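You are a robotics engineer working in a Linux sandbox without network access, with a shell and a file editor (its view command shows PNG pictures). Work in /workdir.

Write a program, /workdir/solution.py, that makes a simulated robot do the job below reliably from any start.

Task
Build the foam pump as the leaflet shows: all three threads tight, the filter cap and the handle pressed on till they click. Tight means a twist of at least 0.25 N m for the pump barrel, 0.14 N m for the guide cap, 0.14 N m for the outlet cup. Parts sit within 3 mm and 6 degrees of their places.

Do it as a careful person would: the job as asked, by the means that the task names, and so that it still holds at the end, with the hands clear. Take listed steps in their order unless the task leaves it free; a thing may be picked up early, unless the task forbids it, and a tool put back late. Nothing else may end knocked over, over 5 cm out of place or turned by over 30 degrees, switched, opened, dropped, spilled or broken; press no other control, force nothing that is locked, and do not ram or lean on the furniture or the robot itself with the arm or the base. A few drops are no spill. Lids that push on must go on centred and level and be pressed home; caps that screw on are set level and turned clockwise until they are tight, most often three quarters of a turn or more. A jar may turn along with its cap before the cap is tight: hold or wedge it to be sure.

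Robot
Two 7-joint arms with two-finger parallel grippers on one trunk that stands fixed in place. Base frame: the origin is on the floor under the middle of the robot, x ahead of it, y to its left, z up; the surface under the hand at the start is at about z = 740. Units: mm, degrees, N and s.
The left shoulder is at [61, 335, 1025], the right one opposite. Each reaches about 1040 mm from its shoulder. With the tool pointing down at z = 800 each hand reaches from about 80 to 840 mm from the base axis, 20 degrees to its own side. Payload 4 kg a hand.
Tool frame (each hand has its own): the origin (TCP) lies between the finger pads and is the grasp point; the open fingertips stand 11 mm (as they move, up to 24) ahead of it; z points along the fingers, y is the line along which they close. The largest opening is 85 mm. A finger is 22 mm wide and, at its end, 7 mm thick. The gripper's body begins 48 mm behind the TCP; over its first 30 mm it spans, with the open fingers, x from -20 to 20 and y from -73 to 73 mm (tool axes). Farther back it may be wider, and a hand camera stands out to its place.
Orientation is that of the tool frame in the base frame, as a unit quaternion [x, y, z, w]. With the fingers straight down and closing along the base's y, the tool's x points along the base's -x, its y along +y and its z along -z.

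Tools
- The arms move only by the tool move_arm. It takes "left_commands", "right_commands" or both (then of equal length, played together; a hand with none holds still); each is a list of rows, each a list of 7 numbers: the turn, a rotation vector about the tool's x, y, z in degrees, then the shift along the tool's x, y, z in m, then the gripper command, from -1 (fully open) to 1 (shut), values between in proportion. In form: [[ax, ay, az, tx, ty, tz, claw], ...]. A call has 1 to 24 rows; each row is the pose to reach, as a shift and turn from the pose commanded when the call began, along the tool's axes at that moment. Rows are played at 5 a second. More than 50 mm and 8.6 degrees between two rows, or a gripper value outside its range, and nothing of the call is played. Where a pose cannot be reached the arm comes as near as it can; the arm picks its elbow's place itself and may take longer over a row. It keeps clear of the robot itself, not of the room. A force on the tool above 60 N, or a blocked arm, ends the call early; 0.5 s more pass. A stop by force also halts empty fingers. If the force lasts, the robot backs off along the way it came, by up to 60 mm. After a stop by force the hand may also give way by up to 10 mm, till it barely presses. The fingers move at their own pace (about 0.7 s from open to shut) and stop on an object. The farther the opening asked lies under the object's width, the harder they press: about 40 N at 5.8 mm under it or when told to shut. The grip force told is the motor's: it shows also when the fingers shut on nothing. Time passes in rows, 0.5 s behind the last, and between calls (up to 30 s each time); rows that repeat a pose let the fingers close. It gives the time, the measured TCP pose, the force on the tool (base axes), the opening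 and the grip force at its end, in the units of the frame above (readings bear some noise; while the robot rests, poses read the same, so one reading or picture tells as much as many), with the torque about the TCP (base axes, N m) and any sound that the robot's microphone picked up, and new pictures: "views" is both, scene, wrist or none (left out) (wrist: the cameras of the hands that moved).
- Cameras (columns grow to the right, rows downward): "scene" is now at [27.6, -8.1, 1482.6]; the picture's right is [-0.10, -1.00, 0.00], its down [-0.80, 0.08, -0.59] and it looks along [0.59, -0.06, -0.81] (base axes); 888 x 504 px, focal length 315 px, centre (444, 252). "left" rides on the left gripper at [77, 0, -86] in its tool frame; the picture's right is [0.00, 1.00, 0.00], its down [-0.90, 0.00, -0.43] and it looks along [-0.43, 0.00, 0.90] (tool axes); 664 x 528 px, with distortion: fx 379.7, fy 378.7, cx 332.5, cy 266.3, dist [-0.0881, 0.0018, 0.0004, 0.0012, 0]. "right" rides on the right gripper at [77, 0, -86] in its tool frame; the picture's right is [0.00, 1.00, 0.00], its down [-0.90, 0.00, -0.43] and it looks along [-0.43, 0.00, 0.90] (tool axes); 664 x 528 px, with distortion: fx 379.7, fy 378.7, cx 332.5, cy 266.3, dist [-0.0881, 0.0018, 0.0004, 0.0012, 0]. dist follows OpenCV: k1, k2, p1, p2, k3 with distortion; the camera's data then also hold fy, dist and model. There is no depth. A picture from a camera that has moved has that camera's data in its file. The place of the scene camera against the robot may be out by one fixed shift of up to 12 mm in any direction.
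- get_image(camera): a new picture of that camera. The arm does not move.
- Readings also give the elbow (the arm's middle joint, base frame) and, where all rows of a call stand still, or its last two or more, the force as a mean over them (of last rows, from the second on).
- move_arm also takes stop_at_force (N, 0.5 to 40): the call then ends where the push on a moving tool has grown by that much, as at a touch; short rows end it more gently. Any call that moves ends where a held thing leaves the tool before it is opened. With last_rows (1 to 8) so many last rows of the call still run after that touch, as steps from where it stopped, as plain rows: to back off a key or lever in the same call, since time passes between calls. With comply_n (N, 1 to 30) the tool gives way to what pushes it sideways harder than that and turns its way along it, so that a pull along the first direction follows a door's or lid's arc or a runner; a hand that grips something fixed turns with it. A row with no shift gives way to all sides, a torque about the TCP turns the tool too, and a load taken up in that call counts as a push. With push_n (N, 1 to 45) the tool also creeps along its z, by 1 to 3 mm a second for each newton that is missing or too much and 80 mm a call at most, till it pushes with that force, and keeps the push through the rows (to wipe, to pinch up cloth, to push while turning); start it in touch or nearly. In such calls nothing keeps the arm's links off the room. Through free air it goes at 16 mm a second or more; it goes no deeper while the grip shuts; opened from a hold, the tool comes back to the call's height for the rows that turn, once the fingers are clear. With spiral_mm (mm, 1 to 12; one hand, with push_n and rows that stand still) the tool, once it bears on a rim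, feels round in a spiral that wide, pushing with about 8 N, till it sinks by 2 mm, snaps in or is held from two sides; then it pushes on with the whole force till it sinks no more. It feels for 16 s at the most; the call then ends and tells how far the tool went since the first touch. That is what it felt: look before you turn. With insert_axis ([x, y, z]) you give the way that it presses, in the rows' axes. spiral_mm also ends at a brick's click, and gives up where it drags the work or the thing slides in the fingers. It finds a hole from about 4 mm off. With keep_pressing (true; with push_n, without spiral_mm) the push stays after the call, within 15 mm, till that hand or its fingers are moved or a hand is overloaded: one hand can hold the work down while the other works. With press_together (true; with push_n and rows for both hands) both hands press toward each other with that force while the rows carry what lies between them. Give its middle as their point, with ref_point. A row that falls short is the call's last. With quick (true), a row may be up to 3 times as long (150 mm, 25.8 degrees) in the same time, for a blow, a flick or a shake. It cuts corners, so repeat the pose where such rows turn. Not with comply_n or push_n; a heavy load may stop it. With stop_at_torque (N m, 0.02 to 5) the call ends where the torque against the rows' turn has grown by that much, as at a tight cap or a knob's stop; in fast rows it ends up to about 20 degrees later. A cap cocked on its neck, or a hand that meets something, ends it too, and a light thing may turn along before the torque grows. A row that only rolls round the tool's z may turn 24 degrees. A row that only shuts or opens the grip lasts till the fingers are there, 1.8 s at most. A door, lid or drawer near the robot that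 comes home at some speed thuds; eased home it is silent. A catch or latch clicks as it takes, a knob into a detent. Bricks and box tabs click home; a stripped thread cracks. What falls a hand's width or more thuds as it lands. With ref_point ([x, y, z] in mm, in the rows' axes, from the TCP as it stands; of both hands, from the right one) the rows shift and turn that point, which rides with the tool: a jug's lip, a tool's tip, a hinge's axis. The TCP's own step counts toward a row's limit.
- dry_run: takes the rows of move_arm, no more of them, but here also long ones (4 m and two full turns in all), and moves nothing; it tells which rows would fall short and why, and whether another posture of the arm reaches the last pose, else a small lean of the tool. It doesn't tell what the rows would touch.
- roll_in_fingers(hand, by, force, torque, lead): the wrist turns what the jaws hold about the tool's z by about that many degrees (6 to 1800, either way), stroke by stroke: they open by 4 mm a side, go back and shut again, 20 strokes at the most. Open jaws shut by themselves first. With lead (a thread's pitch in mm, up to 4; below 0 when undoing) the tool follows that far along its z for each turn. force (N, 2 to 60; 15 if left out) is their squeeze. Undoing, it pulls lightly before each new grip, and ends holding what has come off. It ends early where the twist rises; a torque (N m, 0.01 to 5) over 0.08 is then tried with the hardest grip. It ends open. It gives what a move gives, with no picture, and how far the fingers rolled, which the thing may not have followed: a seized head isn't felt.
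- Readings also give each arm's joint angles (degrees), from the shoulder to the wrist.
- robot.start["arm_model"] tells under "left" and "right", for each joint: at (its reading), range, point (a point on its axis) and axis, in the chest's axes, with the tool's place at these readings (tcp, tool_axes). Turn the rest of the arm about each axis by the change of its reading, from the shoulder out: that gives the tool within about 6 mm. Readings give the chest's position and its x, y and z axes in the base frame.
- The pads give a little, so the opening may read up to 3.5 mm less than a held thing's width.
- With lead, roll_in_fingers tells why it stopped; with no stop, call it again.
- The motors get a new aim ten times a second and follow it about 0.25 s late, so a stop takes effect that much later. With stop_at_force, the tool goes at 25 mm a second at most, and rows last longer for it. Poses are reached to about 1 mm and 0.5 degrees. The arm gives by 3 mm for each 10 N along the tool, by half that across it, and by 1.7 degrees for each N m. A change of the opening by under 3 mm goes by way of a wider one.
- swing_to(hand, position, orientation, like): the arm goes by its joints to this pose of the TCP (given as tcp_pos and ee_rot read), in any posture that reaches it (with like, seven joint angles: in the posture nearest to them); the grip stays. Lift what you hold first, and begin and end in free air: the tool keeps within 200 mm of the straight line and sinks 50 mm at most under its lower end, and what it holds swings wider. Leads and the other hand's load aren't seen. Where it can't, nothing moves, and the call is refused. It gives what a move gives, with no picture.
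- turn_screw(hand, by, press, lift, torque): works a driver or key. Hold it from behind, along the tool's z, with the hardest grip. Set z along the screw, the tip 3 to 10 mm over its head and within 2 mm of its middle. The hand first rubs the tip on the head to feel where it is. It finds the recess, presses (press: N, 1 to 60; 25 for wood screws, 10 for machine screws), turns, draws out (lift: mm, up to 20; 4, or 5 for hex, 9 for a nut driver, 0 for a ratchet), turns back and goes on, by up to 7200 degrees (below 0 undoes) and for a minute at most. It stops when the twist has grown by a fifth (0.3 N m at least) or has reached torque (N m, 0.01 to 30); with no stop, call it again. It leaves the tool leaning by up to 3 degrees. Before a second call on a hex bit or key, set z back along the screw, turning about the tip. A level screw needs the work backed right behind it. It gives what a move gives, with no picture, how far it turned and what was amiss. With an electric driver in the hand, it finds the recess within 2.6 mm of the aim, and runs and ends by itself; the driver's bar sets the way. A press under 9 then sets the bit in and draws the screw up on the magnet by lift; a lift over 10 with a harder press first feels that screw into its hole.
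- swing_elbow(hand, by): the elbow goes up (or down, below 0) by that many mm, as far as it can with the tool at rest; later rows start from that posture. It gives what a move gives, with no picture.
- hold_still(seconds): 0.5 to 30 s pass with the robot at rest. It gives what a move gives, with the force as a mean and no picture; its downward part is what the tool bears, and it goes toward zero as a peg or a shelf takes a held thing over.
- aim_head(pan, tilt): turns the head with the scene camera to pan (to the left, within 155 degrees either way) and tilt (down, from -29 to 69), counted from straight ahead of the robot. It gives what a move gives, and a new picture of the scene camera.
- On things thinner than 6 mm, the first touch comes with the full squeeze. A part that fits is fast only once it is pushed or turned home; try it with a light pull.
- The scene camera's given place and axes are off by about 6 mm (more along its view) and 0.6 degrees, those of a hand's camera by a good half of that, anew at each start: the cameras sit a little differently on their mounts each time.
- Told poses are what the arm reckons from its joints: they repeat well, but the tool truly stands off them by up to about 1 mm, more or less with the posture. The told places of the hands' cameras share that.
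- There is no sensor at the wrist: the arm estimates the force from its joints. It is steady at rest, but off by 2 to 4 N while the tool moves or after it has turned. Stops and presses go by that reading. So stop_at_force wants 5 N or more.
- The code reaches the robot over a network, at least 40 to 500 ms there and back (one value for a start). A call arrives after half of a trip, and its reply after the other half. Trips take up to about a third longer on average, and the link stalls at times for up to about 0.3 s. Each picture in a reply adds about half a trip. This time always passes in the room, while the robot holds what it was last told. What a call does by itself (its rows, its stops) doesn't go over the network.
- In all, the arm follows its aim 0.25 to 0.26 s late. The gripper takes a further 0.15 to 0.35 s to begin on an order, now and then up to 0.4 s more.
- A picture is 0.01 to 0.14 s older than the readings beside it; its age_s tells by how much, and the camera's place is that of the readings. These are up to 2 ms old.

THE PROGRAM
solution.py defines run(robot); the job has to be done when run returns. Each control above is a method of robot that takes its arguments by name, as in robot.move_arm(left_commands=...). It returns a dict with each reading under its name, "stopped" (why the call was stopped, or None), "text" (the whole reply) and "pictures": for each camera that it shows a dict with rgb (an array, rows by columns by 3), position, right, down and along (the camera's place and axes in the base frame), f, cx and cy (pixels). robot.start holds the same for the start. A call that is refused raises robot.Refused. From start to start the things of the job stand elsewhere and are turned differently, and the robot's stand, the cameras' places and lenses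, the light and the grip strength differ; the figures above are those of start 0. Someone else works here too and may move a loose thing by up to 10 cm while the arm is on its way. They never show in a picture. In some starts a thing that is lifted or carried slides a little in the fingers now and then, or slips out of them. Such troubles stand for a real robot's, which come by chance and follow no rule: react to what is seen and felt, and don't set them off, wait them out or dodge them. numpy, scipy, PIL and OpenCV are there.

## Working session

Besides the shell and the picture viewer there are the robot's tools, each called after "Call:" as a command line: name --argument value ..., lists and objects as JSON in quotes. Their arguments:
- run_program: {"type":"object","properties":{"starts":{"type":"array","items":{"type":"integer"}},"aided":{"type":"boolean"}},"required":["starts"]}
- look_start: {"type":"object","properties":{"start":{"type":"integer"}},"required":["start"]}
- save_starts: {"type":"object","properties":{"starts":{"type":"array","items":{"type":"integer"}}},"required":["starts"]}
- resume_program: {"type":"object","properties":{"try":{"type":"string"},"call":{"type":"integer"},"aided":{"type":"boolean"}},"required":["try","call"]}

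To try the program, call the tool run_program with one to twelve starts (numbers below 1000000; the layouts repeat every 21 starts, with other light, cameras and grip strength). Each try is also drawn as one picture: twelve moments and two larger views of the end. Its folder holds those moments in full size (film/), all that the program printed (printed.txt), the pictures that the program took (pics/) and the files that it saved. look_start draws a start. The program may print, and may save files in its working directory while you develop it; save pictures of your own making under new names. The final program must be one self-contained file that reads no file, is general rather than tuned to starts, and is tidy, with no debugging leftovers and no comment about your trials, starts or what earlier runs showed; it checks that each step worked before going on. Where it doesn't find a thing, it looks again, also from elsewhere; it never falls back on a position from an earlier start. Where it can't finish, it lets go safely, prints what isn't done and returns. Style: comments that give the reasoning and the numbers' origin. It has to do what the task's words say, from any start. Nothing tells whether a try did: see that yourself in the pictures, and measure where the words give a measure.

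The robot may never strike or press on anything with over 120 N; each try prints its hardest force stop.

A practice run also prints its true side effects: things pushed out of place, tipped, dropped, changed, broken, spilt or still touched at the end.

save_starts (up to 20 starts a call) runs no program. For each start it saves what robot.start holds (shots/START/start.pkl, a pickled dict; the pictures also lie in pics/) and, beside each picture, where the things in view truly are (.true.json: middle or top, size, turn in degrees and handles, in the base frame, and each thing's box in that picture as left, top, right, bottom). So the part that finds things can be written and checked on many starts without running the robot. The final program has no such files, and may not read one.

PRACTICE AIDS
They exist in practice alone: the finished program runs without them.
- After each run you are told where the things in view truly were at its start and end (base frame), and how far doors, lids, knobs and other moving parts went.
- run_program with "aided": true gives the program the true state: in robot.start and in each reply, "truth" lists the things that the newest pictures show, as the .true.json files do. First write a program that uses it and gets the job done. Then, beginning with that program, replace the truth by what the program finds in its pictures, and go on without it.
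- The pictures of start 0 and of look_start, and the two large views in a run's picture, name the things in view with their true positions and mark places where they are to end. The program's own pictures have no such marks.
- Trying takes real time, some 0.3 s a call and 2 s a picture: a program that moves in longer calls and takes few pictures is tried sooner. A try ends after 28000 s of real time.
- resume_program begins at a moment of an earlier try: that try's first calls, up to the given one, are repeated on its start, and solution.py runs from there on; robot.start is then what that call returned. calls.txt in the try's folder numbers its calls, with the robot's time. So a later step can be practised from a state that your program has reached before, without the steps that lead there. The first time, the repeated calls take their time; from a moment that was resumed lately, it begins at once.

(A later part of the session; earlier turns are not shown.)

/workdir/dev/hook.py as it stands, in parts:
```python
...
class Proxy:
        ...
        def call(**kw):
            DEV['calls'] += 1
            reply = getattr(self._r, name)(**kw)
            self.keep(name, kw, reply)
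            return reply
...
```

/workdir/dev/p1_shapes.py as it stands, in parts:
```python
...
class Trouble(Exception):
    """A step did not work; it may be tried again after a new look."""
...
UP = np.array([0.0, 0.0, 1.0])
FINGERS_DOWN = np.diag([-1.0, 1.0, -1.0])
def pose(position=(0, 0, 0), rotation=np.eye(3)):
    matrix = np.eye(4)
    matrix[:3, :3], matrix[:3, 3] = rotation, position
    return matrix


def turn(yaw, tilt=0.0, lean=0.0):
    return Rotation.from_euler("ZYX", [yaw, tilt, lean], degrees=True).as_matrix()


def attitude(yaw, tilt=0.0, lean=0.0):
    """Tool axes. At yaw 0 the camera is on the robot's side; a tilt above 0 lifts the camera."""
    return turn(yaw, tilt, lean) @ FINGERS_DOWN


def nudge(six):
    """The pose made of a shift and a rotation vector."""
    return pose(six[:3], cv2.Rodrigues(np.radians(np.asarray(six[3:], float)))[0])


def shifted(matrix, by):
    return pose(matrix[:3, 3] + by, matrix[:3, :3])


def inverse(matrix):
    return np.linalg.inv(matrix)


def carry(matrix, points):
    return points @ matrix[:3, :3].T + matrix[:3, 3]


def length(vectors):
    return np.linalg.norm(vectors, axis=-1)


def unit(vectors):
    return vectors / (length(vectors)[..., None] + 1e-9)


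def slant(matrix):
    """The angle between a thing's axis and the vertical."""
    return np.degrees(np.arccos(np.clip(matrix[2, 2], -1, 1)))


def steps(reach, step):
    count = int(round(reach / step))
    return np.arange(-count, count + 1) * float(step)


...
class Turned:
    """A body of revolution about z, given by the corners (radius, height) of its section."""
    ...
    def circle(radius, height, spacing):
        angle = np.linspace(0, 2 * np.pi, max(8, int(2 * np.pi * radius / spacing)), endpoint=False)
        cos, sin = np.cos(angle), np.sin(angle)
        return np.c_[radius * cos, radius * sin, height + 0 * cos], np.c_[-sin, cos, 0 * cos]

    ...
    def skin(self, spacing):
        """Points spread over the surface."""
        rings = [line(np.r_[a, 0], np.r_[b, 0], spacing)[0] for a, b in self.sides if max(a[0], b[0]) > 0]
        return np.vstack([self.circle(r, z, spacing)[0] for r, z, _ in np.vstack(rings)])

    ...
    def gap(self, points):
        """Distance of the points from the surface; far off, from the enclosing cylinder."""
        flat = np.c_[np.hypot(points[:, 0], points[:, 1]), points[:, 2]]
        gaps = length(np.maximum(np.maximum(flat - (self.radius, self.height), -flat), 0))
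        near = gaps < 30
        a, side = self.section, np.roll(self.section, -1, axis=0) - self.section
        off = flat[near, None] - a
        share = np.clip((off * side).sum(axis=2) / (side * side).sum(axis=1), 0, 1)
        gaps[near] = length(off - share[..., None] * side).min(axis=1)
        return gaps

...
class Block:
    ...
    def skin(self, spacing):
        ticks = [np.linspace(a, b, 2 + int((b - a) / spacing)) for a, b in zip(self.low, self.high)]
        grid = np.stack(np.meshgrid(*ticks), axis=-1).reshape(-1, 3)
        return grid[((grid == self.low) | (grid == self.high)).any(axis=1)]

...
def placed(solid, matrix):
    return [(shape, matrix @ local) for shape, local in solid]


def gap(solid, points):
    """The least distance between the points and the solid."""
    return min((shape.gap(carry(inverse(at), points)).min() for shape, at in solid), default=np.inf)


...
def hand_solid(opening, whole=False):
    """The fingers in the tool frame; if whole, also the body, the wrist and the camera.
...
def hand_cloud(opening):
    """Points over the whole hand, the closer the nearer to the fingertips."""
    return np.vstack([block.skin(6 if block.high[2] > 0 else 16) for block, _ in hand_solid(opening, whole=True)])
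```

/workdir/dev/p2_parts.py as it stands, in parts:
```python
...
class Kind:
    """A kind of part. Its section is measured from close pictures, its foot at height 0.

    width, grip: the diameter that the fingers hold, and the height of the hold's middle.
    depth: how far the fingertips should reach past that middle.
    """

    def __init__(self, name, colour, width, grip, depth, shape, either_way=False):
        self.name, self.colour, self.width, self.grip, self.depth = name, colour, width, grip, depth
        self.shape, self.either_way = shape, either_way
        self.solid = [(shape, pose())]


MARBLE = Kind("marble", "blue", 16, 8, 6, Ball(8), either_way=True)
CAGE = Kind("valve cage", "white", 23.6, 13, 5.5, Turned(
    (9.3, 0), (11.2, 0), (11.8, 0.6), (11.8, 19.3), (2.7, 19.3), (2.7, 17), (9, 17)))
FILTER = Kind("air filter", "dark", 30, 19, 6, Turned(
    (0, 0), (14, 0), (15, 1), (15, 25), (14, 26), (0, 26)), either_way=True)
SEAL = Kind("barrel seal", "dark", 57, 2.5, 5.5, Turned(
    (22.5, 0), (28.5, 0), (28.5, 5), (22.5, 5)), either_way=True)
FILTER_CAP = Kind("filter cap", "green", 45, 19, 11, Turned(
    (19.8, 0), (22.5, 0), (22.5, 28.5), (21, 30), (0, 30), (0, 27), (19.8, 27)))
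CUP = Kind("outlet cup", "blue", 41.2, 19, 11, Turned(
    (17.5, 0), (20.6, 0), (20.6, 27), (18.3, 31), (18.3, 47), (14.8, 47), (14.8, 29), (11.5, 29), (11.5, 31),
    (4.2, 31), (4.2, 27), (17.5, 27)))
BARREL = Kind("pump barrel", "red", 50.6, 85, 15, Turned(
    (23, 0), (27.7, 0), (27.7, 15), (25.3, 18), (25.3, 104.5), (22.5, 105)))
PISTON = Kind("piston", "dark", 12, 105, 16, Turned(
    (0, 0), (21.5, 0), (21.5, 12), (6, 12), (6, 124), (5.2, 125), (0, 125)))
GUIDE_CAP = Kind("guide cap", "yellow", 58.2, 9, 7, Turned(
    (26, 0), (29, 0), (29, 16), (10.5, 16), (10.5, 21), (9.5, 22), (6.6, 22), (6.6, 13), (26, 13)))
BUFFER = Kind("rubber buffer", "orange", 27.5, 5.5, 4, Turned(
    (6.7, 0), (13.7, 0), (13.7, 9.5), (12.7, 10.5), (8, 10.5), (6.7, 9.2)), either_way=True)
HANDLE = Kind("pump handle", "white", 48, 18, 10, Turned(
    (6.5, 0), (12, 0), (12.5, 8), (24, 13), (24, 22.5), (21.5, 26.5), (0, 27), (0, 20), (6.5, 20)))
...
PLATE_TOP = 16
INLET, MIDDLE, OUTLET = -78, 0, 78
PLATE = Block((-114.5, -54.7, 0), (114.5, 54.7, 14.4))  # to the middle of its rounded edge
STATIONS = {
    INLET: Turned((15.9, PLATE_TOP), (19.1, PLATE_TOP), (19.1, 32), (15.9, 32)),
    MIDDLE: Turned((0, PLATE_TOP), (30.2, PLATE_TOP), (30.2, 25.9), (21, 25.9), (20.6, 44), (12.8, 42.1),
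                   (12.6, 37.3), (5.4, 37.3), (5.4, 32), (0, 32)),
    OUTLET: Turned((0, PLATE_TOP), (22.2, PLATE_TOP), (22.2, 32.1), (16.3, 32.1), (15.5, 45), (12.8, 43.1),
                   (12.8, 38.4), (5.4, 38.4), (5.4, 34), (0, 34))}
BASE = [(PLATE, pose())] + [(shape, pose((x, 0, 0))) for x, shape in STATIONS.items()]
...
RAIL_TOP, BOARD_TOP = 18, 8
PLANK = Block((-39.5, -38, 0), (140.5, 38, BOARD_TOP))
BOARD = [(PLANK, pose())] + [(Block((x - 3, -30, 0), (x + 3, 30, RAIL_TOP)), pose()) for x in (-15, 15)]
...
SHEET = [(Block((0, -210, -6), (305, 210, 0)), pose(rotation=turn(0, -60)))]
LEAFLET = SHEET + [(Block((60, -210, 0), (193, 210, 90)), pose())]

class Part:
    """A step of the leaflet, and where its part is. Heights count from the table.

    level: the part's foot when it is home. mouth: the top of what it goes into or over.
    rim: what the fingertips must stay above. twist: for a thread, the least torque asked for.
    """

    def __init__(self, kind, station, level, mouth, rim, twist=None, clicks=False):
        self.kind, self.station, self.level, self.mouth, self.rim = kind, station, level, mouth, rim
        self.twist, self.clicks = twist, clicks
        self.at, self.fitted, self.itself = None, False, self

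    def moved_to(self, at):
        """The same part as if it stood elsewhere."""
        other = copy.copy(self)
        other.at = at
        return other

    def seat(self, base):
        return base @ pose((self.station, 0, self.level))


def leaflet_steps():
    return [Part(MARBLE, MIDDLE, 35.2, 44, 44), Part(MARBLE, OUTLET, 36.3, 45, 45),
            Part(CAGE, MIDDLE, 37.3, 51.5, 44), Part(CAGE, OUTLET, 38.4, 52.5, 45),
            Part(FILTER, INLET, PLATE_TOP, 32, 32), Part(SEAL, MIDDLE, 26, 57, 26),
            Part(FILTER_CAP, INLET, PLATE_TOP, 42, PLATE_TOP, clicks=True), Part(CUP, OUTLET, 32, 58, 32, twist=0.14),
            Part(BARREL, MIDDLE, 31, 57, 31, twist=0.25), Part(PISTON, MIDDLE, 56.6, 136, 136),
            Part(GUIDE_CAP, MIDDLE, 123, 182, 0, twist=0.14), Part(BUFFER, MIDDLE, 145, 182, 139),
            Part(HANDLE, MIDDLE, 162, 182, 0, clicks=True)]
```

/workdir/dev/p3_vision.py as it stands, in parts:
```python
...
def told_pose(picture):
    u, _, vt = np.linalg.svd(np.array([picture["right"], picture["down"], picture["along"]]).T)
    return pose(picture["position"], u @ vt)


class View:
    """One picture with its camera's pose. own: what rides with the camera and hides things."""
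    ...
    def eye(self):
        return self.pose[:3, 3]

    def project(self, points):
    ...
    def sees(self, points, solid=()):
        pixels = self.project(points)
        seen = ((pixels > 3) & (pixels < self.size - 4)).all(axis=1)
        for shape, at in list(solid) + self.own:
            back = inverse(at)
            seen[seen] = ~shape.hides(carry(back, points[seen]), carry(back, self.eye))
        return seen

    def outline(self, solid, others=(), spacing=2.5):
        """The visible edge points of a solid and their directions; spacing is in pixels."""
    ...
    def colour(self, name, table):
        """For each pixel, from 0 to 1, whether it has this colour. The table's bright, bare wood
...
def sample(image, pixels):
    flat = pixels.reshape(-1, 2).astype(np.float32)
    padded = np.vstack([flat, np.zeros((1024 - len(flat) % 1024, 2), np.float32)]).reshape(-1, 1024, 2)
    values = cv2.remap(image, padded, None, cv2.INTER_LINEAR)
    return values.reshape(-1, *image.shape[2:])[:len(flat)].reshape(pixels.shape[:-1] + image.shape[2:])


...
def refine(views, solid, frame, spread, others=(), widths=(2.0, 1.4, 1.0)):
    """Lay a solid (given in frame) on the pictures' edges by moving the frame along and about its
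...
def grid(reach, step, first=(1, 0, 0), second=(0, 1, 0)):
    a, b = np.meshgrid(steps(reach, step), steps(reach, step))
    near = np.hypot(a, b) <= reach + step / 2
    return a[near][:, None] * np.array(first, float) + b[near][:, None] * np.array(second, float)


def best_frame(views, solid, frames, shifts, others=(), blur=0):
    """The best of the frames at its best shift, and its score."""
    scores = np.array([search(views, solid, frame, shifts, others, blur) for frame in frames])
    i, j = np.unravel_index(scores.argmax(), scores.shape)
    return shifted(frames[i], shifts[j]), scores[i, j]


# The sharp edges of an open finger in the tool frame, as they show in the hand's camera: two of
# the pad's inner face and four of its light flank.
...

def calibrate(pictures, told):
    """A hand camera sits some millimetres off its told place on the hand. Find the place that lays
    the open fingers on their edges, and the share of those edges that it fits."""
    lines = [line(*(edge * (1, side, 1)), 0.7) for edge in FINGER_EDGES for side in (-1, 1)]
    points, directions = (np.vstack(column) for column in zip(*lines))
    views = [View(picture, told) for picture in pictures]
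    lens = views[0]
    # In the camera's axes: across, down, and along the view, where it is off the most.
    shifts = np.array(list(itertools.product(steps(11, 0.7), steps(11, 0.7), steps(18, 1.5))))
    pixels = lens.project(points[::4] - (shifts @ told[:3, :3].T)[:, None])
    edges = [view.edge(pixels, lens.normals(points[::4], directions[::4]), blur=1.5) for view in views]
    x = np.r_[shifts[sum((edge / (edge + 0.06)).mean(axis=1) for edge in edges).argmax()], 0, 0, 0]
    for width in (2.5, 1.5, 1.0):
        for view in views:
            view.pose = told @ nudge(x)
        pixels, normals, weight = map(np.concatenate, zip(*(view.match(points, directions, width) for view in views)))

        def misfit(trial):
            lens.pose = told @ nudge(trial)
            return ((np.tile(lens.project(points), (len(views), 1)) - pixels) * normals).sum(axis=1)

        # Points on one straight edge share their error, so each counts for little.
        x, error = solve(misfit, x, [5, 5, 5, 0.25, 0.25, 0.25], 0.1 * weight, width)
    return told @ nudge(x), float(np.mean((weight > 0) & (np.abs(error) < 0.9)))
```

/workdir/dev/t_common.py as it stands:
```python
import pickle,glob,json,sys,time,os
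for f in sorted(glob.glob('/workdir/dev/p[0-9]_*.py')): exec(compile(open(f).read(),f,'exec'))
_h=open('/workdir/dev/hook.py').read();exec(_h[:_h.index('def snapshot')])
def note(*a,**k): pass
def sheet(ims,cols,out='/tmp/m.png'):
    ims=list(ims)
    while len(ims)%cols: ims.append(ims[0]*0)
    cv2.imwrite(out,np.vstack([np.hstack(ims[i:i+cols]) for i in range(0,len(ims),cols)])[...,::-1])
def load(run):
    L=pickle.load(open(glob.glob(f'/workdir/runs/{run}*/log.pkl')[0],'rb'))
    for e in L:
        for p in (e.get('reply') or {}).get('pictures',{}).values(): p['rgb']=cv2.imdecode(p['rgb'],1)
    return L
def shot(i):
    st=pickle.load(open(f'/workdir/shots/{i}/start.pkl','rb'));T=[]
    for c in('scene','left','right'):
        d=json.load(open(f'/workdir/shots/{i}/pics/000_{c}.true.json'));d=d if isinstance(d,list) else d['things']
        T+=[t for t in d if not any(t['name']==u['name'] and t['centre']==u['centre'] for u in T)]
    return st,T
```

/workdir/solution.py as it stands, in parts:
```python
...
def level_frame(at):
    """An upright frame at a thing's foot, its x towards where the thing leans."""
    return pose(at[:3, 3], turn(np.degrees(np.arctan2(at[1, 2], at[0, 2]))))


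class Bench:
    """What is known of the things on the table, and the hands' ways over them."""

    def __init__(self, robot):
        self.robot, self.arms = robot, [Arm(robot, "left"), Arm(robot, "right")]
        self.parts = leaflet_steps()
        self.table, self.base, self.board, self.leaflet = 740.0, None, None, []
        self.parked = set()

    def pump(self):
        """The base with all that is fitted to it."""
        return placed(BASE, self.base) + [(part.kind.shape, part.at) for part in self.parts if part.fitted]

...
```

```bash
cd /workdir/dev; mkdir -p old; cp p*.py hook.py old/; python3 - <<'EOF'
s=open('p2_parts.py').read()
s=s.replace('''    depth: how far the fingertips should reach past that middle.
    """

    def __init__(self, name, colour, width, grip, depth, shape, either_way=False):
        self.name, self.colour, self.width, self.grip, self.depth = name, colour, width, grip, depth
        self.shape, self.either_way = shape, either_way
        self.solid = [(shape, pose())]
''','''    depth: how far the fingertips should reach past that middle.
    bare: the height from which on it is bare metal instead of its colour.
    """

    def __init__(self, name, colour, width, grip, depth, shape, either_way=False, bare=np.inf):
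        self.name, self.colour, self.width, self.grip, self.depth = name, colour, width, grip, depth
        self.shape, self.either_way = shape, either_way
        self.solid = [(shape, pose())]
        self.coat = shape.skin(2.5)[shape.skin(2.5)[:, 2] < bare]

    def flipped(self, at):
        return at @ pose(UP * self.shape.height, turn(0, 180))

    def ways(self):
        """Every way in which it can lie, the yaws so close that its ends move by 7 mm at most."""
        rests = [rest for rest in self.shape.rests() if slant(rest) < 91 or not self.either_way]
        count = int(np.pi * max(self.shape.height, 2 * self.shape.radius) / 7)
        return [pose(rotation=turn(yaw)) @ rest for rest in rests
                for yaw in (np.arange(count) * 360 / count if askew(rest) else [0])]
''')
s=s.replace('''(6, 124), (5.2, 125), (0, 125)))''','''(6, 124), (5.2, 125), (0, 125)), bare=12.5)''')
i=s.index('class Part:')
s=s[:i]+'''class Part:
    """A step of the leaflet, and where its part is. Heights count from the table.

    level: the part's foot when it is home. mouth: the top of what it goes into or over.
    rim: what the fingertips must stay above. twist: for a thread, the least torque asked for.
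    """

    def __init__(self, kind, station, level, mouth, rim, twist=None, clicks=False):
        self.kind, self.station, self.level, self.mouth, self.rim = kind, station, level, mouth, rim
        self.twist, self.clicks = twist, clicks
        self.rise = mouth - level
        # Set on loosely, a thread stands three turns high, and a catch rests on its bead.
        self.slack = 3 * PITCH if twist else 2 if clicks else 0
        self.at, self.last, self.itself = None, None, self
        self.fell, self.seated, self.fitted, self.failures = False, False, False, 0

    def moved_to(self, at):
        """The same part as if it stood elsewhere."""
        other = copy.copy(self)
        other.at = at
        return other

    def lose(self, near, fell=False):
        self.at, self.last, self.fell, self.seated = None, near, self.fell or fell, False

    def seat(self, base):
        return base @ pose((self.station, 0, self.level))


PITCH = 2


def leaflet_steps():
    return [Part(MARBLE, MIDDLE, 35.7, 44.5, 44.5), Part(MARBLE, OUTLET, 36.7, 45.5, 45.5),
            Part(CAGE, MIDDLE, 37.7, 52, 44.5), Part(CAGE, OUTLET, 38.7, 53, 45.5),
            Part(FILTER, INLET, 16.7, 32.5, 32.5), Part(SEAL, MIDDLE, 26.7, 57.5, 26.7),
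            Part(FILTER_CAP, INLET, 16.7, 43, 16.7, clicks=True), Part(CUP, OUTLET, 32.7, 58.5, 32.7, twist=0.14),
            Part(BARREL, MIDDLE, 31.7, 57.5, 31.7, twist=0.25), Part(PISTON, MIDDLE, 56.7, 137, 137),
            Part(GUIDE_CAP, MIDDLE, 124.7, 182, 0, twist=0.14), Part(BUFFER, MIDDLE, 147, 182, 141),
            Part(HANDLE, MIDDLE, 167.3, 182, 0, clicks=True)]
'''
open('p2_parts.py','w').write(s)

s=open('p1_shapes.py').read()
s=s.replace('''def steps(reach, step):''','''def askew(matrix):
    """Neither upright nor upside down."""
    return 6 < slant(matrix) < 174


def heading(vector):
    return np.degrees(np.arctan2(vector[1], vector[0]))


def steps(reach, step):''')
s=s.replace('''def length(vectors):''','''def turned(matrix, yaws):
    return [matrix @ pose(rotation=turn(yaw)) for yaw in yaws]


def length(vectors):''')
open('p1_shapes.py','w').write(s)

s=open('p3_vision.py').read()
s=s.replace('''# The sharp edges of an open finger''','''def evidence(views, kind, at, others, table):
    """How surely a part is there, up to 1: its outline shows, the edges of what it would hide do
    not, and it has its colour. Shade and shine take some of that, so two fifths count as all."""
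    solid, total, count, tint = placed(kind.solid, at), 0.0, 0, []
    near = [other for other in others if gap([other], at[None, :3, 3]) < 3 * kind.shape.radius]
    for view in views:
        points, directions = view.outline(solid, others)
        if len(points) < 12:
            continue
        total += clearness(view, points, directions).sum()
        count += len(points)
        if near:
            points, directions = view.outline(near, others)
            hidden = ~view.sees(points, solid)
            total -= clearness(view, points[hidden], directions[hidden]).sum() / 2
        coat = carry(at, kind.coat[::1 + len(kind.coat) // 150])
        tint += list(sample(view.colour(kind.colour, table), view.project(coat[view.sees(coat, others)])))
    return total / max(count, 30) * (min(np.mean(tint) / 0.4, 1) if len(tint) > 8 else 1)


def clearness(view, points, directions):
    """The clearest edge within a pixel of each point, from 0 to 1."""
    normals = view.normals(points, directions)[:, None]
    edge = view.edge(view.project(points)[:, None] + steps(1, 0.5)[:, None] * normals, normals).max(axis=1)
    return edge / (edge + 0.04)


# The sharp edges of an open finger''')
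open('p3_vision.py','w').write(s)
EOF
cat > p4_arm.py <<'EOF'


# -------------------------------------------------------------------------------------- arms

OPEN = 85.0
WRIST = 310  # from the TCP back to the wrist's centre, by the arm's model
REACH = 722  # upper arm and forearm add up to 735; the rest keeps the elbow bent


class Arm:
    """One arm: its readings, what it can reach, and its moves between poses of the base frame.
    held is the part in the fingers, and hold that part's pose in the tool frame."""

    def __init__(self, robot, name):
        self.robot, self.name, self.side = robot, name, 1 if name == "left" else -1
        self.shoulder = robot.start["chest position"] + np.array([61.0, 335.0 * self.side, 0.0])
        self.opening, self.held, self.hold, self.snapped = OPEN, None, None, False
        self.read(robot.start)
        self.aim = self.at
        self.camera = inverse(self.at) @ told_pose(robot.start["pictures"][name])

    def read(self, reply):
        self.reply = reply
        self.at = pose(reply[self.name + "_tcp_pos"], Rotation.from_quat(reply[self.name + "_ee_rot"]).as_matrix())
        self.width = reply[self.name + "_grip_width"]
        # A catch snaps as it takes and pops as it comes off.
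        heard = str(reply.get("heard"))
        if "snap" in heard or "pop" in heard:
            self.snapped = heard.rfind("snap") > heard.rfind("pop")
        if self.held and ("left the tool" in str(reply["stopped"]) or self.width < self.held.kind.width - 6):
            self.held.lose(self.at[:3, 3], fell=True)
            self.held, self.aim = None, self.at
            raise Trouble("it slipped out of the fingers")

    def bearing(self, point):
        return heading(point - self.shoulder)

    def angles(self, tool):
        """Yaw, tilt and lean, the yaw counted on the side to which this wrist is free to turn."""
        yaw, tilt, lean = Rotation.from_matrix(tool[:3, :3] @ FINGERS_DOWN).as_euler("ZYX", degrees=True)
        return np.array([self.side * ((self.side * yaw + 70) % 360 - 70), tilt, lean])

    def stretch(self, tool):
        return length(tool[:3, 3] - WRIST * tool[:3, 2] - self.shoulder)

    def reaches(self, tool):
        """The last joint is at its limit with the camera on the shoulder's side, so the yaw keeps
        15 degrees off that. A wrist within 330 mm of the shoulder would fold the arm up."""
        yaw = self.angles(tool)[0]
        wound = self.side * (yaw - self.bearing(tool[:3, 3] - WRIST * tool[:3, 2]))
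        return 330 < self.stretch(tool) <= REACH + 0.1 and 15 <= wound <= 300 and -50 < self.side * yaw < 275

    def within_reach(self, tool):
        """The pose, drawn level towards the shoulder as far as need be."""
        x, y, z = tool[:3, 3] - WRIST * tool[:3, 2] - self.shoulder
        excess = np.hypot(x, y) - np.sqrt(max(REACH ** 2 - z ** 2, 0))
        return shifted(tool, -max(excess, 0) * unit(np.array([x, y, 0.0])))

    def between(self, start, end):
        """Poses from start to end, a row apart. 44 mm and 7.5 degrees keep under the rows' limits;
        a load goes slower, so that it is not flung should it slip."""
        first = self.angles(start)
        change = self.angles(end) - first
        if abs(change[0]) > 345:
            change[0] -= 360 * np.sign(change[0])
        shift = end[:3, 3] - start[:3, 3]
        count = 1 + int(max(length(shift) / (22 if self.held else 44), length(change) / 7.5))
        return [pose(start[:3, 3] + t * shift, attitude(*(first + t * change))) for t in np.arange(1, count + 1) / count]

    def play(self, poses, **options):
        """Run through the poses, 24 to a call. False if the arm was stopped or fell short."""
        claw = float(np.clip(1 - 2 * self.opening / OPEN, -1, 1))
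        for first in range(0, len(poses), 24):
            moves = [inverse(self.aim) @ tool for tool in poses[first:first + 24]]
            rows = [[*Rotation.from_matrix(move[:3, :3]).as_rotvec(degrees=True), *move[:3, 3] / 1000, claw]
                    for move in moves]
            self.read(self.robot.move_arm(**{self.name + "_commands": np.array(rows).tolist()}, **options))
            whole = not self.reply["stopped"] and not any("out of reach" in key for key in self.reply)
            self.aim = poses[first:first + 24][-1] if whole and "push_n" not in options else self.at
            if not whole:
                return False
        return True

    def feel_down(self, tool):
        """Go straight to a pose at 12 mm a second, until something pushes back with 7 N."""
        count = 1 + int(length(tool[:3, 3] - self.aim[:3, 3]) / 2.5)
        way = [shifted(tool, share * (self.aim - tool)[:3, 3]) for share in np.linspace(1, 0, count + 1)[1:]]
        return self.play(way + way[-1:], stop_at_force=7)

    def glide(self, *corners, **options):
        """Move through free air and come to rest. Rows count from the pose last commanded, which
        is not told; the reading scatters round it by 0.3 mm, so the reckoning moves halfway to it."""
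        poses = [self.aim]
        for corner in corners:
            for waypoint in self.between(poses[-1], corner):
                poses += self.between(poses[-1], self.within_reach(waypoint))
        if not self.play(poses[1:] + poses[-1:], **options):
            raise Trouble(f"the {self.name} arm did not get there: {self.reply['stopped'] or 'out of reach'}")
        off = inverse(self.aim) @ self.at
        share = 0.5 if length(off[:3, 3]) < 1.3 else 0.9
        self.aim = self.aim @ nudge(share * np.r_[off[:3, 3], Rotation.from_matrix(off[:3, :3]).as_rotvec(degrees=True)])

    def settle(self, tool):
        """Go to a pose as exactly as the joints allow: they do not follow steps under 0.5 mm."""
        for _ in range(3):
            if length((self.at - tool)[:3, 3] / (0.6, 0.6, 1.2)) < 1:
                return
            self.glide(tool)

    def swing(self, tool):
        """Go by the joints to the usual posture, elbow up and out, whichever way the wrist is wound."""
        self.read(self.robot.swing_to(hand=self.name, position=tool[:3, 3].tolist(), like=[-15, 10, -35, 83, 6, 90, 150],
                                      orientation=Rotation.from_matrix(tool[:3, :3]).as_quat().tolist()))
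        self.aim = self.at

    def grip(self, opening):
        self.opening = opening
        self.play([self.aim])

    def roll(self, by, torque):
        """Screw what stands between the fingers. How far they rolled, and whether the twist was reached."""
        self.read(self.robot.roll_in_fingers(hand=self.name, by=by, force=15, torque=torque, lead=PITCH if by > 0 else -PITCH))
        self.aim, self.opening = self.at, self.width
        return abs(self.reply["fingers rolled"]), "rose to the torque" in str(self.reply["stopped"])

    def look(self):
        """A picture with the readings of the same moment."""
        self.glide(views="wrist")
        return View(self.reply["pictures"][self.name], self.at @ self.camera, placed(hand_solid(self.width), self.at))

    def load(self):
        """What it holds, as a solid."""
        return placed(self.held.kind.solid, self.at @ self.hold) if self.held else []

    def cloud(self):
        """Points over the hand and what it holds, in the tool frame."""
        if self.held is None:
            return hand_cloud(round(self.opening))
        return np.vstack([hand_cloud(round(self.held.kind.width)), carry(self.hold, self.held.kind.shape.skin(8))])
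EOF
cat > p5_bench.py <<'EOF'


# --------------------------------------------------------------------------------- the bench

class Bench:
    """What is known of the things on the table, and the hands' ways over them."""

    def __init__(self, robot):
        self.robot, self.arms = robot, [Arm(robot, "left"), Arm(robot, "right")]
        self.parts = leaflet_steps()
        self.table, self.base, self.board, self.leaflet = 740.0, None, None, []
        self.parked = set()

    def pump(self):
        """The base with all that is fitted to it."""
        return placed(BASE, self.base) + [(part.kind.shape, part.at) for part in self.parts if part.fitted]

    def obstacles(self, but=None):
        fixtures = [placed(solid, at) for solid, at in ((BASE, self.base), (BOARD, self.board)) if at is not None]
        parts = [(part.kind.shape, part.at) for part in self.parts
                 if part.at is not None and part is not getattr(but, "itself", None)]
        return sum(fixtures, []) + parts + self.leaflet

    def floor(self, points):
        """The height of the surface under each point."""
        heights = np.full(len(points), self.table)
        for block, at, top in ((PLATE, self.base, PLATE_TOP), (PLANK, self.board, BOARD_TOP)):
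            if at is not None:
                heights[block.gap(carry(inverse(at), points) * (1, 1, 0)) <= 0] += top
        return heights

    def spots(self, step):
        """A grid over all of the table that the arms can reach."""
        x, y = np.meshgrid(np.arange(240, 1000, step), np.arange(-660, 661, step), indexing="ij")
        return np.stack([x, y, np.full(x.shape, self.table)], axis=-1).astype(float)

    def above(self, arm, tool, least=0):
        """The pose, raised till the hand and its load are 12 mm off all that is known, and that
        much over the table."""
        cloud, obstacles = arm.cloud(), self.obstacles(arm.held)
        lift = max(self.table + least - carry(tool, cloud)[:, 2].min(), 0)
        while lift < 300 and gap(obstacles, carry(arm.within_reach(shifted(tool, UP * lift)), cloud)) < 12:
            lift += 6
        return shifted(tool, UP * lift)

    def travel(self, arm, tool):
        """Up, across and down, with the other arm out of the way. An empty hand crosses above the
        tallest part, wherever that may have been put meanwhile. A load is carried low, from where
        a fall does least harm: just over the height of the small parts, and up over what is known."""
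        for other in self.arms:
            if other is not arm and other not in self.parked:
                self.park(other)
        self.parked.discard(arm)
        near = length(tool[:2, 3] - arm.aim[:2, 3]) < 70 and length(arm.angles(tool) - arm.angles(arm.aim)) < 20
        least = 0 if near else FILTER_CAP.shape.height + 5 if arm.held else PISTON.shape.height + 20
        way = [arm.aim] + arm.between(arm.aim, tool)
        heights = maximum_filter1d([self.above(arm, waypoint, least)[2, 3] for waypoint in way], 3)
        way = [shifted(waypoint, UP * (z - waypoint[2, 3])) for waypoint, z in zip(way, heights)]
        # The arm runs a row behind, so the two corners are repeated or they would be cut.
        arm.glide(way[0], *way, way[-1], tool)

    def park(self, arm):
        """High up at the near corner of the table."""
        others = set(self.parked)
        self.parked = set(self.arms)
        self.travel(arm, pose((380, 520 * arm.side, self.table + 360), attitude(50 * arm.side)))
        self.parked = others | {arm}

    def move_base(self, frame):
        for part in self.parts:
            if part.seated:
                part.at = frame @ inverse(self.base) @ part.at
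        self.base = frame


# ----------------------------------------------------------------------------- finding things

def level_frame(at):
    """An upright frame at a thing's foot, its x towards where the thing leans."""
    return pose(at[:3, 3], turn(heading(at[:3, 2])))


class Finder(Bench):
    SURE = 0.33  # parts give an evidence of 0.5 to 0.8, bare wood and shadows of 0.2 at most

    def evidence(self, views, part, at):
        return evidence(views, part.kind, at, self.obstacles(part), self.spots(20).reshape(-1, 3))

    def patches(self, views, colour, coat, ways, others, room):
        """Poses, in any of these ways and with that much room, at which the colour fills a coat
        of points. The best filled come first."""
        spots = self.spots(4)
        flat = spots.reshape(-1, 3)
        flat[:, 2] = self.floor(flat)
        standing = [(shape, at) for shape, at in others if shape not in (PLATE, PLANK)]
        free = gaps(standing, flat + 8 * UP) > room
        seen = [free & view.sees(flat + 8 * UP, others) for view in views]
        coat = coat[np.linspace(0, len(coat) - 1, 23).astype(int)]
        tints = [view.colour(colour, self.spots(20).reshape(-1, 3)) for view in views]
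        found = []
        for way in ways:
            way = shifted(way, -carry(way, coat).mean(axis=0) * (1, 1, 0))
            share = np.zeros(len(flat))
            for view, tint, visible in zip(views, tints, seen):
                share[visible] += sample(tint, view.project(flat[visible, None] + carry(way, coat))).mean(axis=1)
            share = cv2.GaussianBlur((share / np.maximum(sum(seen), 1)).reshape(spots.shape[:2]), (0, 0), 0.7)
            peaks = np.flatnonzero((share == maximum_filter(share, 5)) & (share > 0.08))
            peaks = peaks[np.argsort(-share.flat[peaks])][:max(3, 20 // len(ways))]
            found += [(share.flat[i], shifted(way, flat[i])) for i in peaks]
        return [at for _, at in sorted(found, key=lambda entry: -entry[0])]

    def sight(self, views, part):
        """Place a part at the best of the patches of its colour, if it shows there. One that fell
        may lie in any way, or sit askew on its seat."""
        kind, others = part.kind, self.obstacles(part)
        ways = kind.ways() if part.fell else [pose()]
        if kind is SEAL and self.board is None:
            ways = ways + [pose(UP * RAIL_TOP)]
        guesses = self.patches(views, kind.colour, kind.coat, ways, others, min(kind.width / 2, 12) - 3)[:120]
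        if part.fell:
            leans = [turn(yaw, tilt) for tilt in (10, 22) for yaw in range(0, 360, 45)] + [np.eye(3)]
            guesses += [part.seat(self.base) @ pose(UP * lift, lean)
                        for lift in np.linspace(part.slack, part.rise + 4, 4) for lean in leans]
        found = sorted((best_frame(views, kind.solid, [guess], grid(9, 1.2), others) for guess in guesses),
                       key=lambda entry: -entry[1])
        score, at = max(((self.evidence(views, part, at), at) for at, _ in found[:12]),
                        key=lambda entry: entry[0], default=(0, None))
        note("sight", kind.name, score, at, part=part)
        if score < self.SURE:
            return False
        part.at = at
        if kind is SEAL and self.board is None and at[2, 3] - self.table > BOARD_TOP:
            frames = turned(shifted(at, -UP * RAIL_TOP), range(0, 360, 3))
            self.board, _ = best_frame(views, BOARD, frames, grid(1.5, 1.5), self.obstacles(), blur=1)
        return True

    def sight_base(self, views):
        """Find the slate plate round the middle station, then its yaw, then which end is which."""
        others = [] + self.leaflet
        ring = Turned.circle(42, PLATE_TOP, 5)[0]
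        before, self.base = self.base, None
        guesses = self.patches(views, "slate", ring, [pose()], others, 40)
        self.base = before
        station = [(STATIONS[MIDDLE], pose())]
        found = sorted((best_frame(views, station, [guess], grid(24, 1.5), others) for guess in guesses),
                       key=lambda entry: -entry[1])
        found = [best_frame(views, BASE, turned(at, range(0, 360, 3)), grid(2, 2), others, blur=1) for at, _ in found[:3]]
        frames = [frame for at, _ in found for frame in turned(at, (0, 180))]
        frame, fit = max((refine(views, BASE, frame, [3, 3, 0, 0, 0, 3], others) for frame in frames),
                         key=lambda entry: entry[1], default=(None, 0))
        note("sight base", fit, frame)
        if fit < 0.3:
            return False
        self.move_base(frame)
        return True

    def lookouts(self, near, arms):
        """Arms and poses to look from: over a thing's last place from two sides, then all over the
        table. The camera sees best what is 40 mm beyond the TCP."""
        places = [(x, y) for x in (450, 720) for y in (390, 130, -130, -390)]
        stops = [(near[:2], 35), (near[:2], 125)] if near is not None else []
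        stops += [(place, wound) for wound in (35, 150) for place in sorted(places, key=lambda place: -place[1] * wound % 7)]
        for (x, y), wound in stops:
            point = np.array([x, y, self.table + 230])
            arm = min(arms, key=lambda arm: length(arm.shoulder - point))
            axes = attitude(max(arm.side * arm.bearing(point) + wound, -40) * arm.side)
            yield arm, self.above(arm, pose(point + 40 * axes[:, 0], axes))

    def look_round(self, sight, near, arms):
        """Look from one place after another till sight, given the latest views, succeeds."""
        views = []
        for arm, tool in self.lookouts(near, arms):
            if arm.held is None:
                arm.opening = OPEN
            self.travel(arm, tool)
            views.append(arm.look())
            views[-1].own += arm.load()
            if sight(views[-3:]):
                return True
        return False

    def find(self, part):
        if part.kind is SEAL and not part.fell:
            self.board = None
        return self.look_round(lambda views: self.sight(views, part), part.last, self.arms)

    def measure(self, part, view):
        """Place a part that lies within 9 mm of where it is thought to be. False if it is not there."""
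        kind, others, found = part.kind, self.obstacles(part), []
        # After a fall it may lean on something, and from afar its two ends look alike.
        free = [2, 2, 1, 2, 2, 3] if part.fell else [2, 2, 0, 0, 0, 0]
        for at in [part.at] + [kind.flipped(part.at)] * (part.fell and not kind.either_way):
            middle = pose(carry(at, UP * kind.shape.height / 2), level_frame(at)[:3, :3])
            solid = placed(kind.solid, inverse(middle) @ at)
            frames = turned(middle, steps(15, 3) if askew(at) else [0])
            frame, _ = best_frame([view], solid, frames, grid(9, 0.8), others)
            frame, fit = refine([view], solid, frame, free, others)
            found.append((self.evidence([view], part, frame @ solid[0][1]), fit, frame @ solid[0][1]))
        score, fit, at = max(found, key=lambda entry: entry[0])
        note("measure", kind.name, score, at, part=part, fit=fit, view=view, solid=placed(kind.solid, at), others=others)
        if score < self.SURE:
            return False
        part.at = at
        return True

    def measure_base(self, view, others, height=0.0):
        """Place the base, and with it all that is fitted, if it is within 8 mm of its last place."""
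        solid = placed(self.pump(), inverse(self.base))
        frame, _ = best_frame([view], solid, turned(self.base, steps(4.5, 1.5)), grid(8, 1), others)
        frame, fit = refine([view], solid, frame, [2, 2, height, 0, 0, 1.5], others)
        note("base", frame, fit=fit, view=view, solid=placed(solid, frame), others=others)
        if fit < 0.35:
            return False
        self.move_base(frame)
        return True

    def missed(self, view):
        """The loose parts that a view should show in full, and does not."""
        gone = []
        for part in self.parts:
            if part.at is not None and not part.seated:
                others = self.obstacles(part)
                if view.sees(carry(part.at, part.kind.shape.skin(8)), others).mean() > 0.95:
                    _, score = best_frame([view], part.kind.solid, [part.at], grid(8, 1), others)
                    note("neighbour", part.kind.name, score, quiet=score > 0.35)
                    gone += [part] * (score < 0.25)
        return gone

    def survey(self):
        """Calibrate the hands' cameras and find everything, from high above."""
        for arm in self.arms:
            arm.shots = [(arm.reply["pictures"][arm.name], arm.at)]
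            arm.swing(pose((420, 260 * arm.side, self.table + 390), attitude(5 * arm.side)))
        views = []
        for arm in self.arms:
            for tool in (arm.aim, pose((600, 280 * arm.side, self.table + 360), attitude(15 * arm.side, -15))):
                arm.glide(tool)
                arm.look()
                arm.shots.append((arm.reply["pictures"][arm.name], arm.at))
            self.park(arm)
            arm.camera, fit = calibrate([picture for picture, _ in arm.shots], arm.camera)
            note("calibrate", arm.name, fit)
            views += [View(picture, at @ arm.camera, placed(hand_solid(OPEN), at)) for picture, at in arm.shots]
        picture = self.robot.get_image(camera="scene")["pictures"]["scene"]
        self.sight_leaflet(View(picture, told_pose(picture)), views)
        if not (self.sight_base(views) or self.look_round(self.sight_base, None, self.arms)):
            raise Trouble("the base is nowhere to be seen")
        # From near by, the base's size in the picture tells the table's height.
        arm, tool = next(self.lookouts(self.base[:3, 3], self.arms))
        self.travel(arm, shifted(tool, -60 * UP))
        if self.measure_base(arm.look(), [], height=3):
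            self.table = self.base[2, 3]
        # Large parts first, since what they hide or cover can then not be taken for a small one.
        for part in sorted(self.parts, key=lambda part: -part.kind.shape.radius):
            self.sight(views, part)
        for part in self.parts:
            if part.at is None:
                self.find(part)

    def sight_leaflet(self, scene, views):
        frames = turned(pose((850, 0, self.table)), steps(24, 4))
        frame, score = best_frame([scene], SHEET, frames, grid(300, 7), blur=2)
        frame, _ = best_frame([scene] + views, SHEET, turned(frame, steps(4, 1)), grid(30, 2), blur=1)
        note("leaflet", score, frame)
        self.leaflet = placed(LEAFLET, frame)
EOF
python3 - <<'EOF'
s=open('/workdir/dev/p1_shapes.py').read()
s=s.replace('''def gap(solid, points):
    """The least distance between the points and the solid."""
    return min((shape.gap(carry(inverse(at), points)).min() for shape, at in solid), default=np.inf)
''','''def gaps(solid, points):
    """The distance of each point from the solid."""
    return np.min([np.full(len(points), np.inf)] + [shape.gap(carry(inverse(at), points)) for shape, at in solid], axis=0)


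def gap(solid, points):
    return gaps(solid, points).min()
''').replace('''        gaps = length(np.maximum(np.maximum(flat - (self.radius, self.height), -flat), 0))
        near = gaps < 30''','''        apart = length(np.maximum(np.maximum(flat - (self.radius, self.height), -flat), 0))
        near = apart < 30''').replace('''        gaps[near] = length(off - share[..., None] * side).min(axis=1)
        return gaps''','''        apart[near] = length(off - share[..., None] * side).min(axis=1)
        return apart''')
open('/workdir/dev/p1_shapes.py','w').write(s)
EOF
mv p6_job.py p6_job.tmp; mv p7_steps.py p7_steps.tmp
cat > s1.py <<'EOF'
exec(open('t_common.py').read())
data=pickle.load(open('/tmp/starts.pkl','rb'))
class R:
    def __init__(s,i): s.start=shot(i)[0]
last={}
def note(tag,*v,**k): last[tag]=v
for i in range(int(sys.argv[1]),41,int(sys.argv[2])):
    V=[View(pic,at@cam,placed(hand_solid(85),at)) for j,h,pic,at,cam,T in data if j==i];T=[d[5] for d in data if d[0]==i][0]
    b=Finder(R(i));t0=time.time();out=[];sc=[]
    p=R(i).start['pictures']['scene'];b.sight_leaflet(View(p,told_pose(p)),V)
    ok=b.sight_base(V);tb=[t for t in T if t['name']=='foam pump base'][0]
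    if not ok or length(b.base[:2,3]-tb['centre'][:2])>3 or abs(heading(b.base[:3,0])-tb['yaw'])>3: out.append(f"BASE {last['sight base'][0]:.2f} {b.base[:2,3] if ok else ''} {heading(b.base[:3,0]) if ok else 0:.0f}");b.base=pose((*tb['centre'][:2],740),turn(tb['yaw']))
    for part in sorted(b.parts,key=lambda part:-part.kind.shape.radius):
        k=part.kind;ok=b.sight(V,part);_,s,at=last['sight']
        tr=[np.array([*t['centre'][:2],t['foot_top_z'][0]]) for t in T if t['name']==k.name]
        tr=[x for x in tr if all(q is part or q.at is None or length(q.at[:3,3]-x)>6 for q in b.parts)]
        vis=max([v.sees(x+k.shape.skin(5),b.obstacles(part)).mean() for v in V for x in tr],default=0)
        e=min([length(at[:3,3]-x) for x in tr],default=999) if at is not None else 999
        if ok and e<6: sc.append(s)
        elif ok: out.append(f'FALSE {k.name} {s:.2f} {at[:3,3].round()} e{e:.0f} vis{vis:.1f}')
        elif vis>.7: out.append(f'miss {k.name} {s:.2f} e{e:.0f}')
    print(i,f"{time.time()-t0:.0f}s b{last['sight base'][0]:.2f} n{len(sc)} min{min(sc):.2f}",'; '.join(out),flush=True)
EOF
(python3 s1.py 0 2 > /tmp/a.txt 2>&1 & python3 s1.py 1 2 > /tmp/b.txt 2>&1; wait); sort -n /tmp/a.txt /tmp/b.txt | cut -c1-200
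```

```text
0 12s b0.54 n4 min0.76 BASE 0.54 [601.28  -1.9 ] -90; FALSE guide cap 0.78 [ 654. -436.  740.] e9 vis0.7; FALSE barrel seal 0.83 [535. 323. 740.] e21 vis1.0; FALSE pump handle 0.79 [ 810. -279.  740.]
1 13s b0.61 n12 min0.68 FALSE marble 0.73 [723. 158. 740.] e9 vis1.0
2 13s b0.49 n11 min0.65 FALSE outlet cup 0.61 [ 532. -289.  740.] e8 vis1.0; FALSE marble 0.68 [792. 129. 740.] e7 vis1.0
3 12s b0.57 n12 min0.69 FALSE barrel seal 0.83 [566. 235. 740.] e20 vis1.0
4 11s b0.75 n9 min0.64 FALSE piston 0.58 [ 649. -254.  740.] e582 vis0.0
5 13s b0.48 n13 min0.63 BASE 0.48 [604.42  95.97] -90
6 14s b0.65 n13 min0.69 
7 12s b0.55 n11 min0.62 FALSE barrel seal 0.82 [447. 265. 740.] e21 vis1.0; FALSE marble 0.70 [655. 357. 740.] e9 vis1.0
8 13s b0.58 n11 min0.67 FALSE pump barrel 0.71 [703. 494. 740.] e6 vis0.4
9 13s b0.54 n13 min0.70 
10 12s b0.73 n13 min0.73 
11 12s b0.60 n12 min0.73 FALSE marble 0.33 [588. -30. 756.] e999 vis0.0
12 13s b0.59 n11 min0.68 FALSE piston 0.41 [763. 167. 740.] e17 vis0.9
13 12s b0.66 n10 min0.66 FALSE barrel seal 0.85 [521. 401. 740.] e21 vis1.0; FALSE marble 0.43 [633. 119. 756.] e999 vis0.0; FALSE marble 0.39 [627. -33. 756.] e999 vis0.0
14 12s b0.62 n11 min0.65 BASE 0.62 [651.97  -0.92] -90; FALSE pump barrel 0.81 [780. 114. 740.] e7 vis1.0; FALSE marble 0.71 [679. 426. 740.] e9 vis1.0
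15 14s b0.67 n12 min0.70 FALSE marble 0.52 [460.  98. 740.] e226 vis1.0
16 12s b0.61 n12 min0.68 
17 13s b0.71 n12 min0.70 FALSE pump barrel 0.79 [883. 206. 740.] e111 vis1.0
18 12s b0.71 n12 min0.65 FALSE air filter 0.64 [602.  33. 756.] e421 vis0.0
19 13s b0.63 n9 min0.73 FALSE piston 0.58 [ 927. -129.  740.] e148 vis0.5; FALSE valve cage 0.39 [ 905. -183.  740.] e589 vis0.0; FALSE marble 0.76 [677. 269. 740.] e7 vis1.0
20 14s b0.64 n11 min0.67 FALSE barrel seal 0.73 [674. 327. 758.] e11 vis0.7; FALSE marble 0.40 [783. 336. 740.] e8 vis0.6
21 13s b0.61 n10 min0.73 FALSE barrel seal 0.83 [537. 320. 740.] e20 vis1.0
22 13s b0.69 n13 min0.69 
23 14s b0.54 n11 min0.69 FALSE valve cage 0.35 [555. -34. 756.] e173 vis0.1
24 13s b0.68 n12 min0.70 BASE 0.68 [605.31 -46.84] -90; FALSE piston 0.51 [ 863. -168.  740.] e478 vis0.0
25 11s b0.64 n10 min0.63 FALSE piston 0.39 [ 549. -319.  740.] e668 vis0.0
26 13s b0.63 n12 min0.69 FALSE valve cage 0.41 [561. 166. 756.] e197 vis0.3
27 11s b0.32 n12 min0.66 BASE 0.32 [773.55 679.47] 100; FALSE barrel seal 0.88 [570. 248. 740.] e19 vis1.0
28 12s b0.58 n10 min0.73 BASE 0.58 [651.71 -51.3 ] -90; FALSE barrel seal 0.83 [449. 267. 740.] e22 vis1.0; FALSE pump barrel 0.64 [586. 252. 740.] e15 vis0.5; FALSE marble 0.50 [662.  34. 756.] e329 
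29 12s b0.55 n11 min0.67 
30 14s b0.70 n11 min0.67 FALSE pump barrel 0.54 [809. 325. 740.] e15 vis0.2; FALSE valve cage 0.46 [560.  18. 756.] e349 vis0.0
31 15s b0.52 n11 min0.67 FALSE valve cage 0.50 [785. 242. 740.] e6 vis0.8; FALSE marble 0.75 [679.   1. 740.] e8 vis1.0
32 13s b0.67 n12 min0.70 FALSE marble 0.49 [616. -16. 756.] e358 vis0.0
33 13s b0.62 n13 min0.65 
34 13s b0.66 n10 min0.67 FALSE air filter 0.56 [778.  65. 740.] e23 vis1.0; FALSE marble 0.44 [627. -40. 756.] e434 vis0.0; FALSE marble 0.43 [624. 139. 756.] e263 vis0.0
35 13s b0.64 n12 min0.61 FALSE barrel seal 0.81 [496. 333. 740.] e21 vis1.0
36 13s b0.50 n13 min0.71 
37 14s b0.66 n11 min0.68 FALSE rubber buffer 0.54 [696.  78. 740.] e7 vis0.4; FALSE valve cage 0.37 [555. 166. 756.] e364 vis0.0
38 11s b0.50 n11 min0.68 BASE 0.50 [600.7   48.73] -90; FALSE air filter 0.73 [784.  75. 740.] e238 vis1.0; FALSE valve cage 0.45 [556. 115. 756.] e237 vis0.0
39 10s b0.61 n10 min0.68 FALSE barrel seal 0.86 [405. 224. 740.] e19 vis1.0; FALSE piston 0.69 [673. 338. 740.] e10 vis1.0; FALSE air filter 0.54 [600.  26. 756.] e415 vis0.4
40 8s b0.63 n6 min0.64 FALSE barrel seal 0.84 [627. 250. 740.] e22 vis1.0; FALSE piston 0.55 [711. 312. 740.] e377 vis0.0; FALSE air filter 0.74 [695. 362. 740.] e454 vis1.0; FALSE valve cage 0.42 [60
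```

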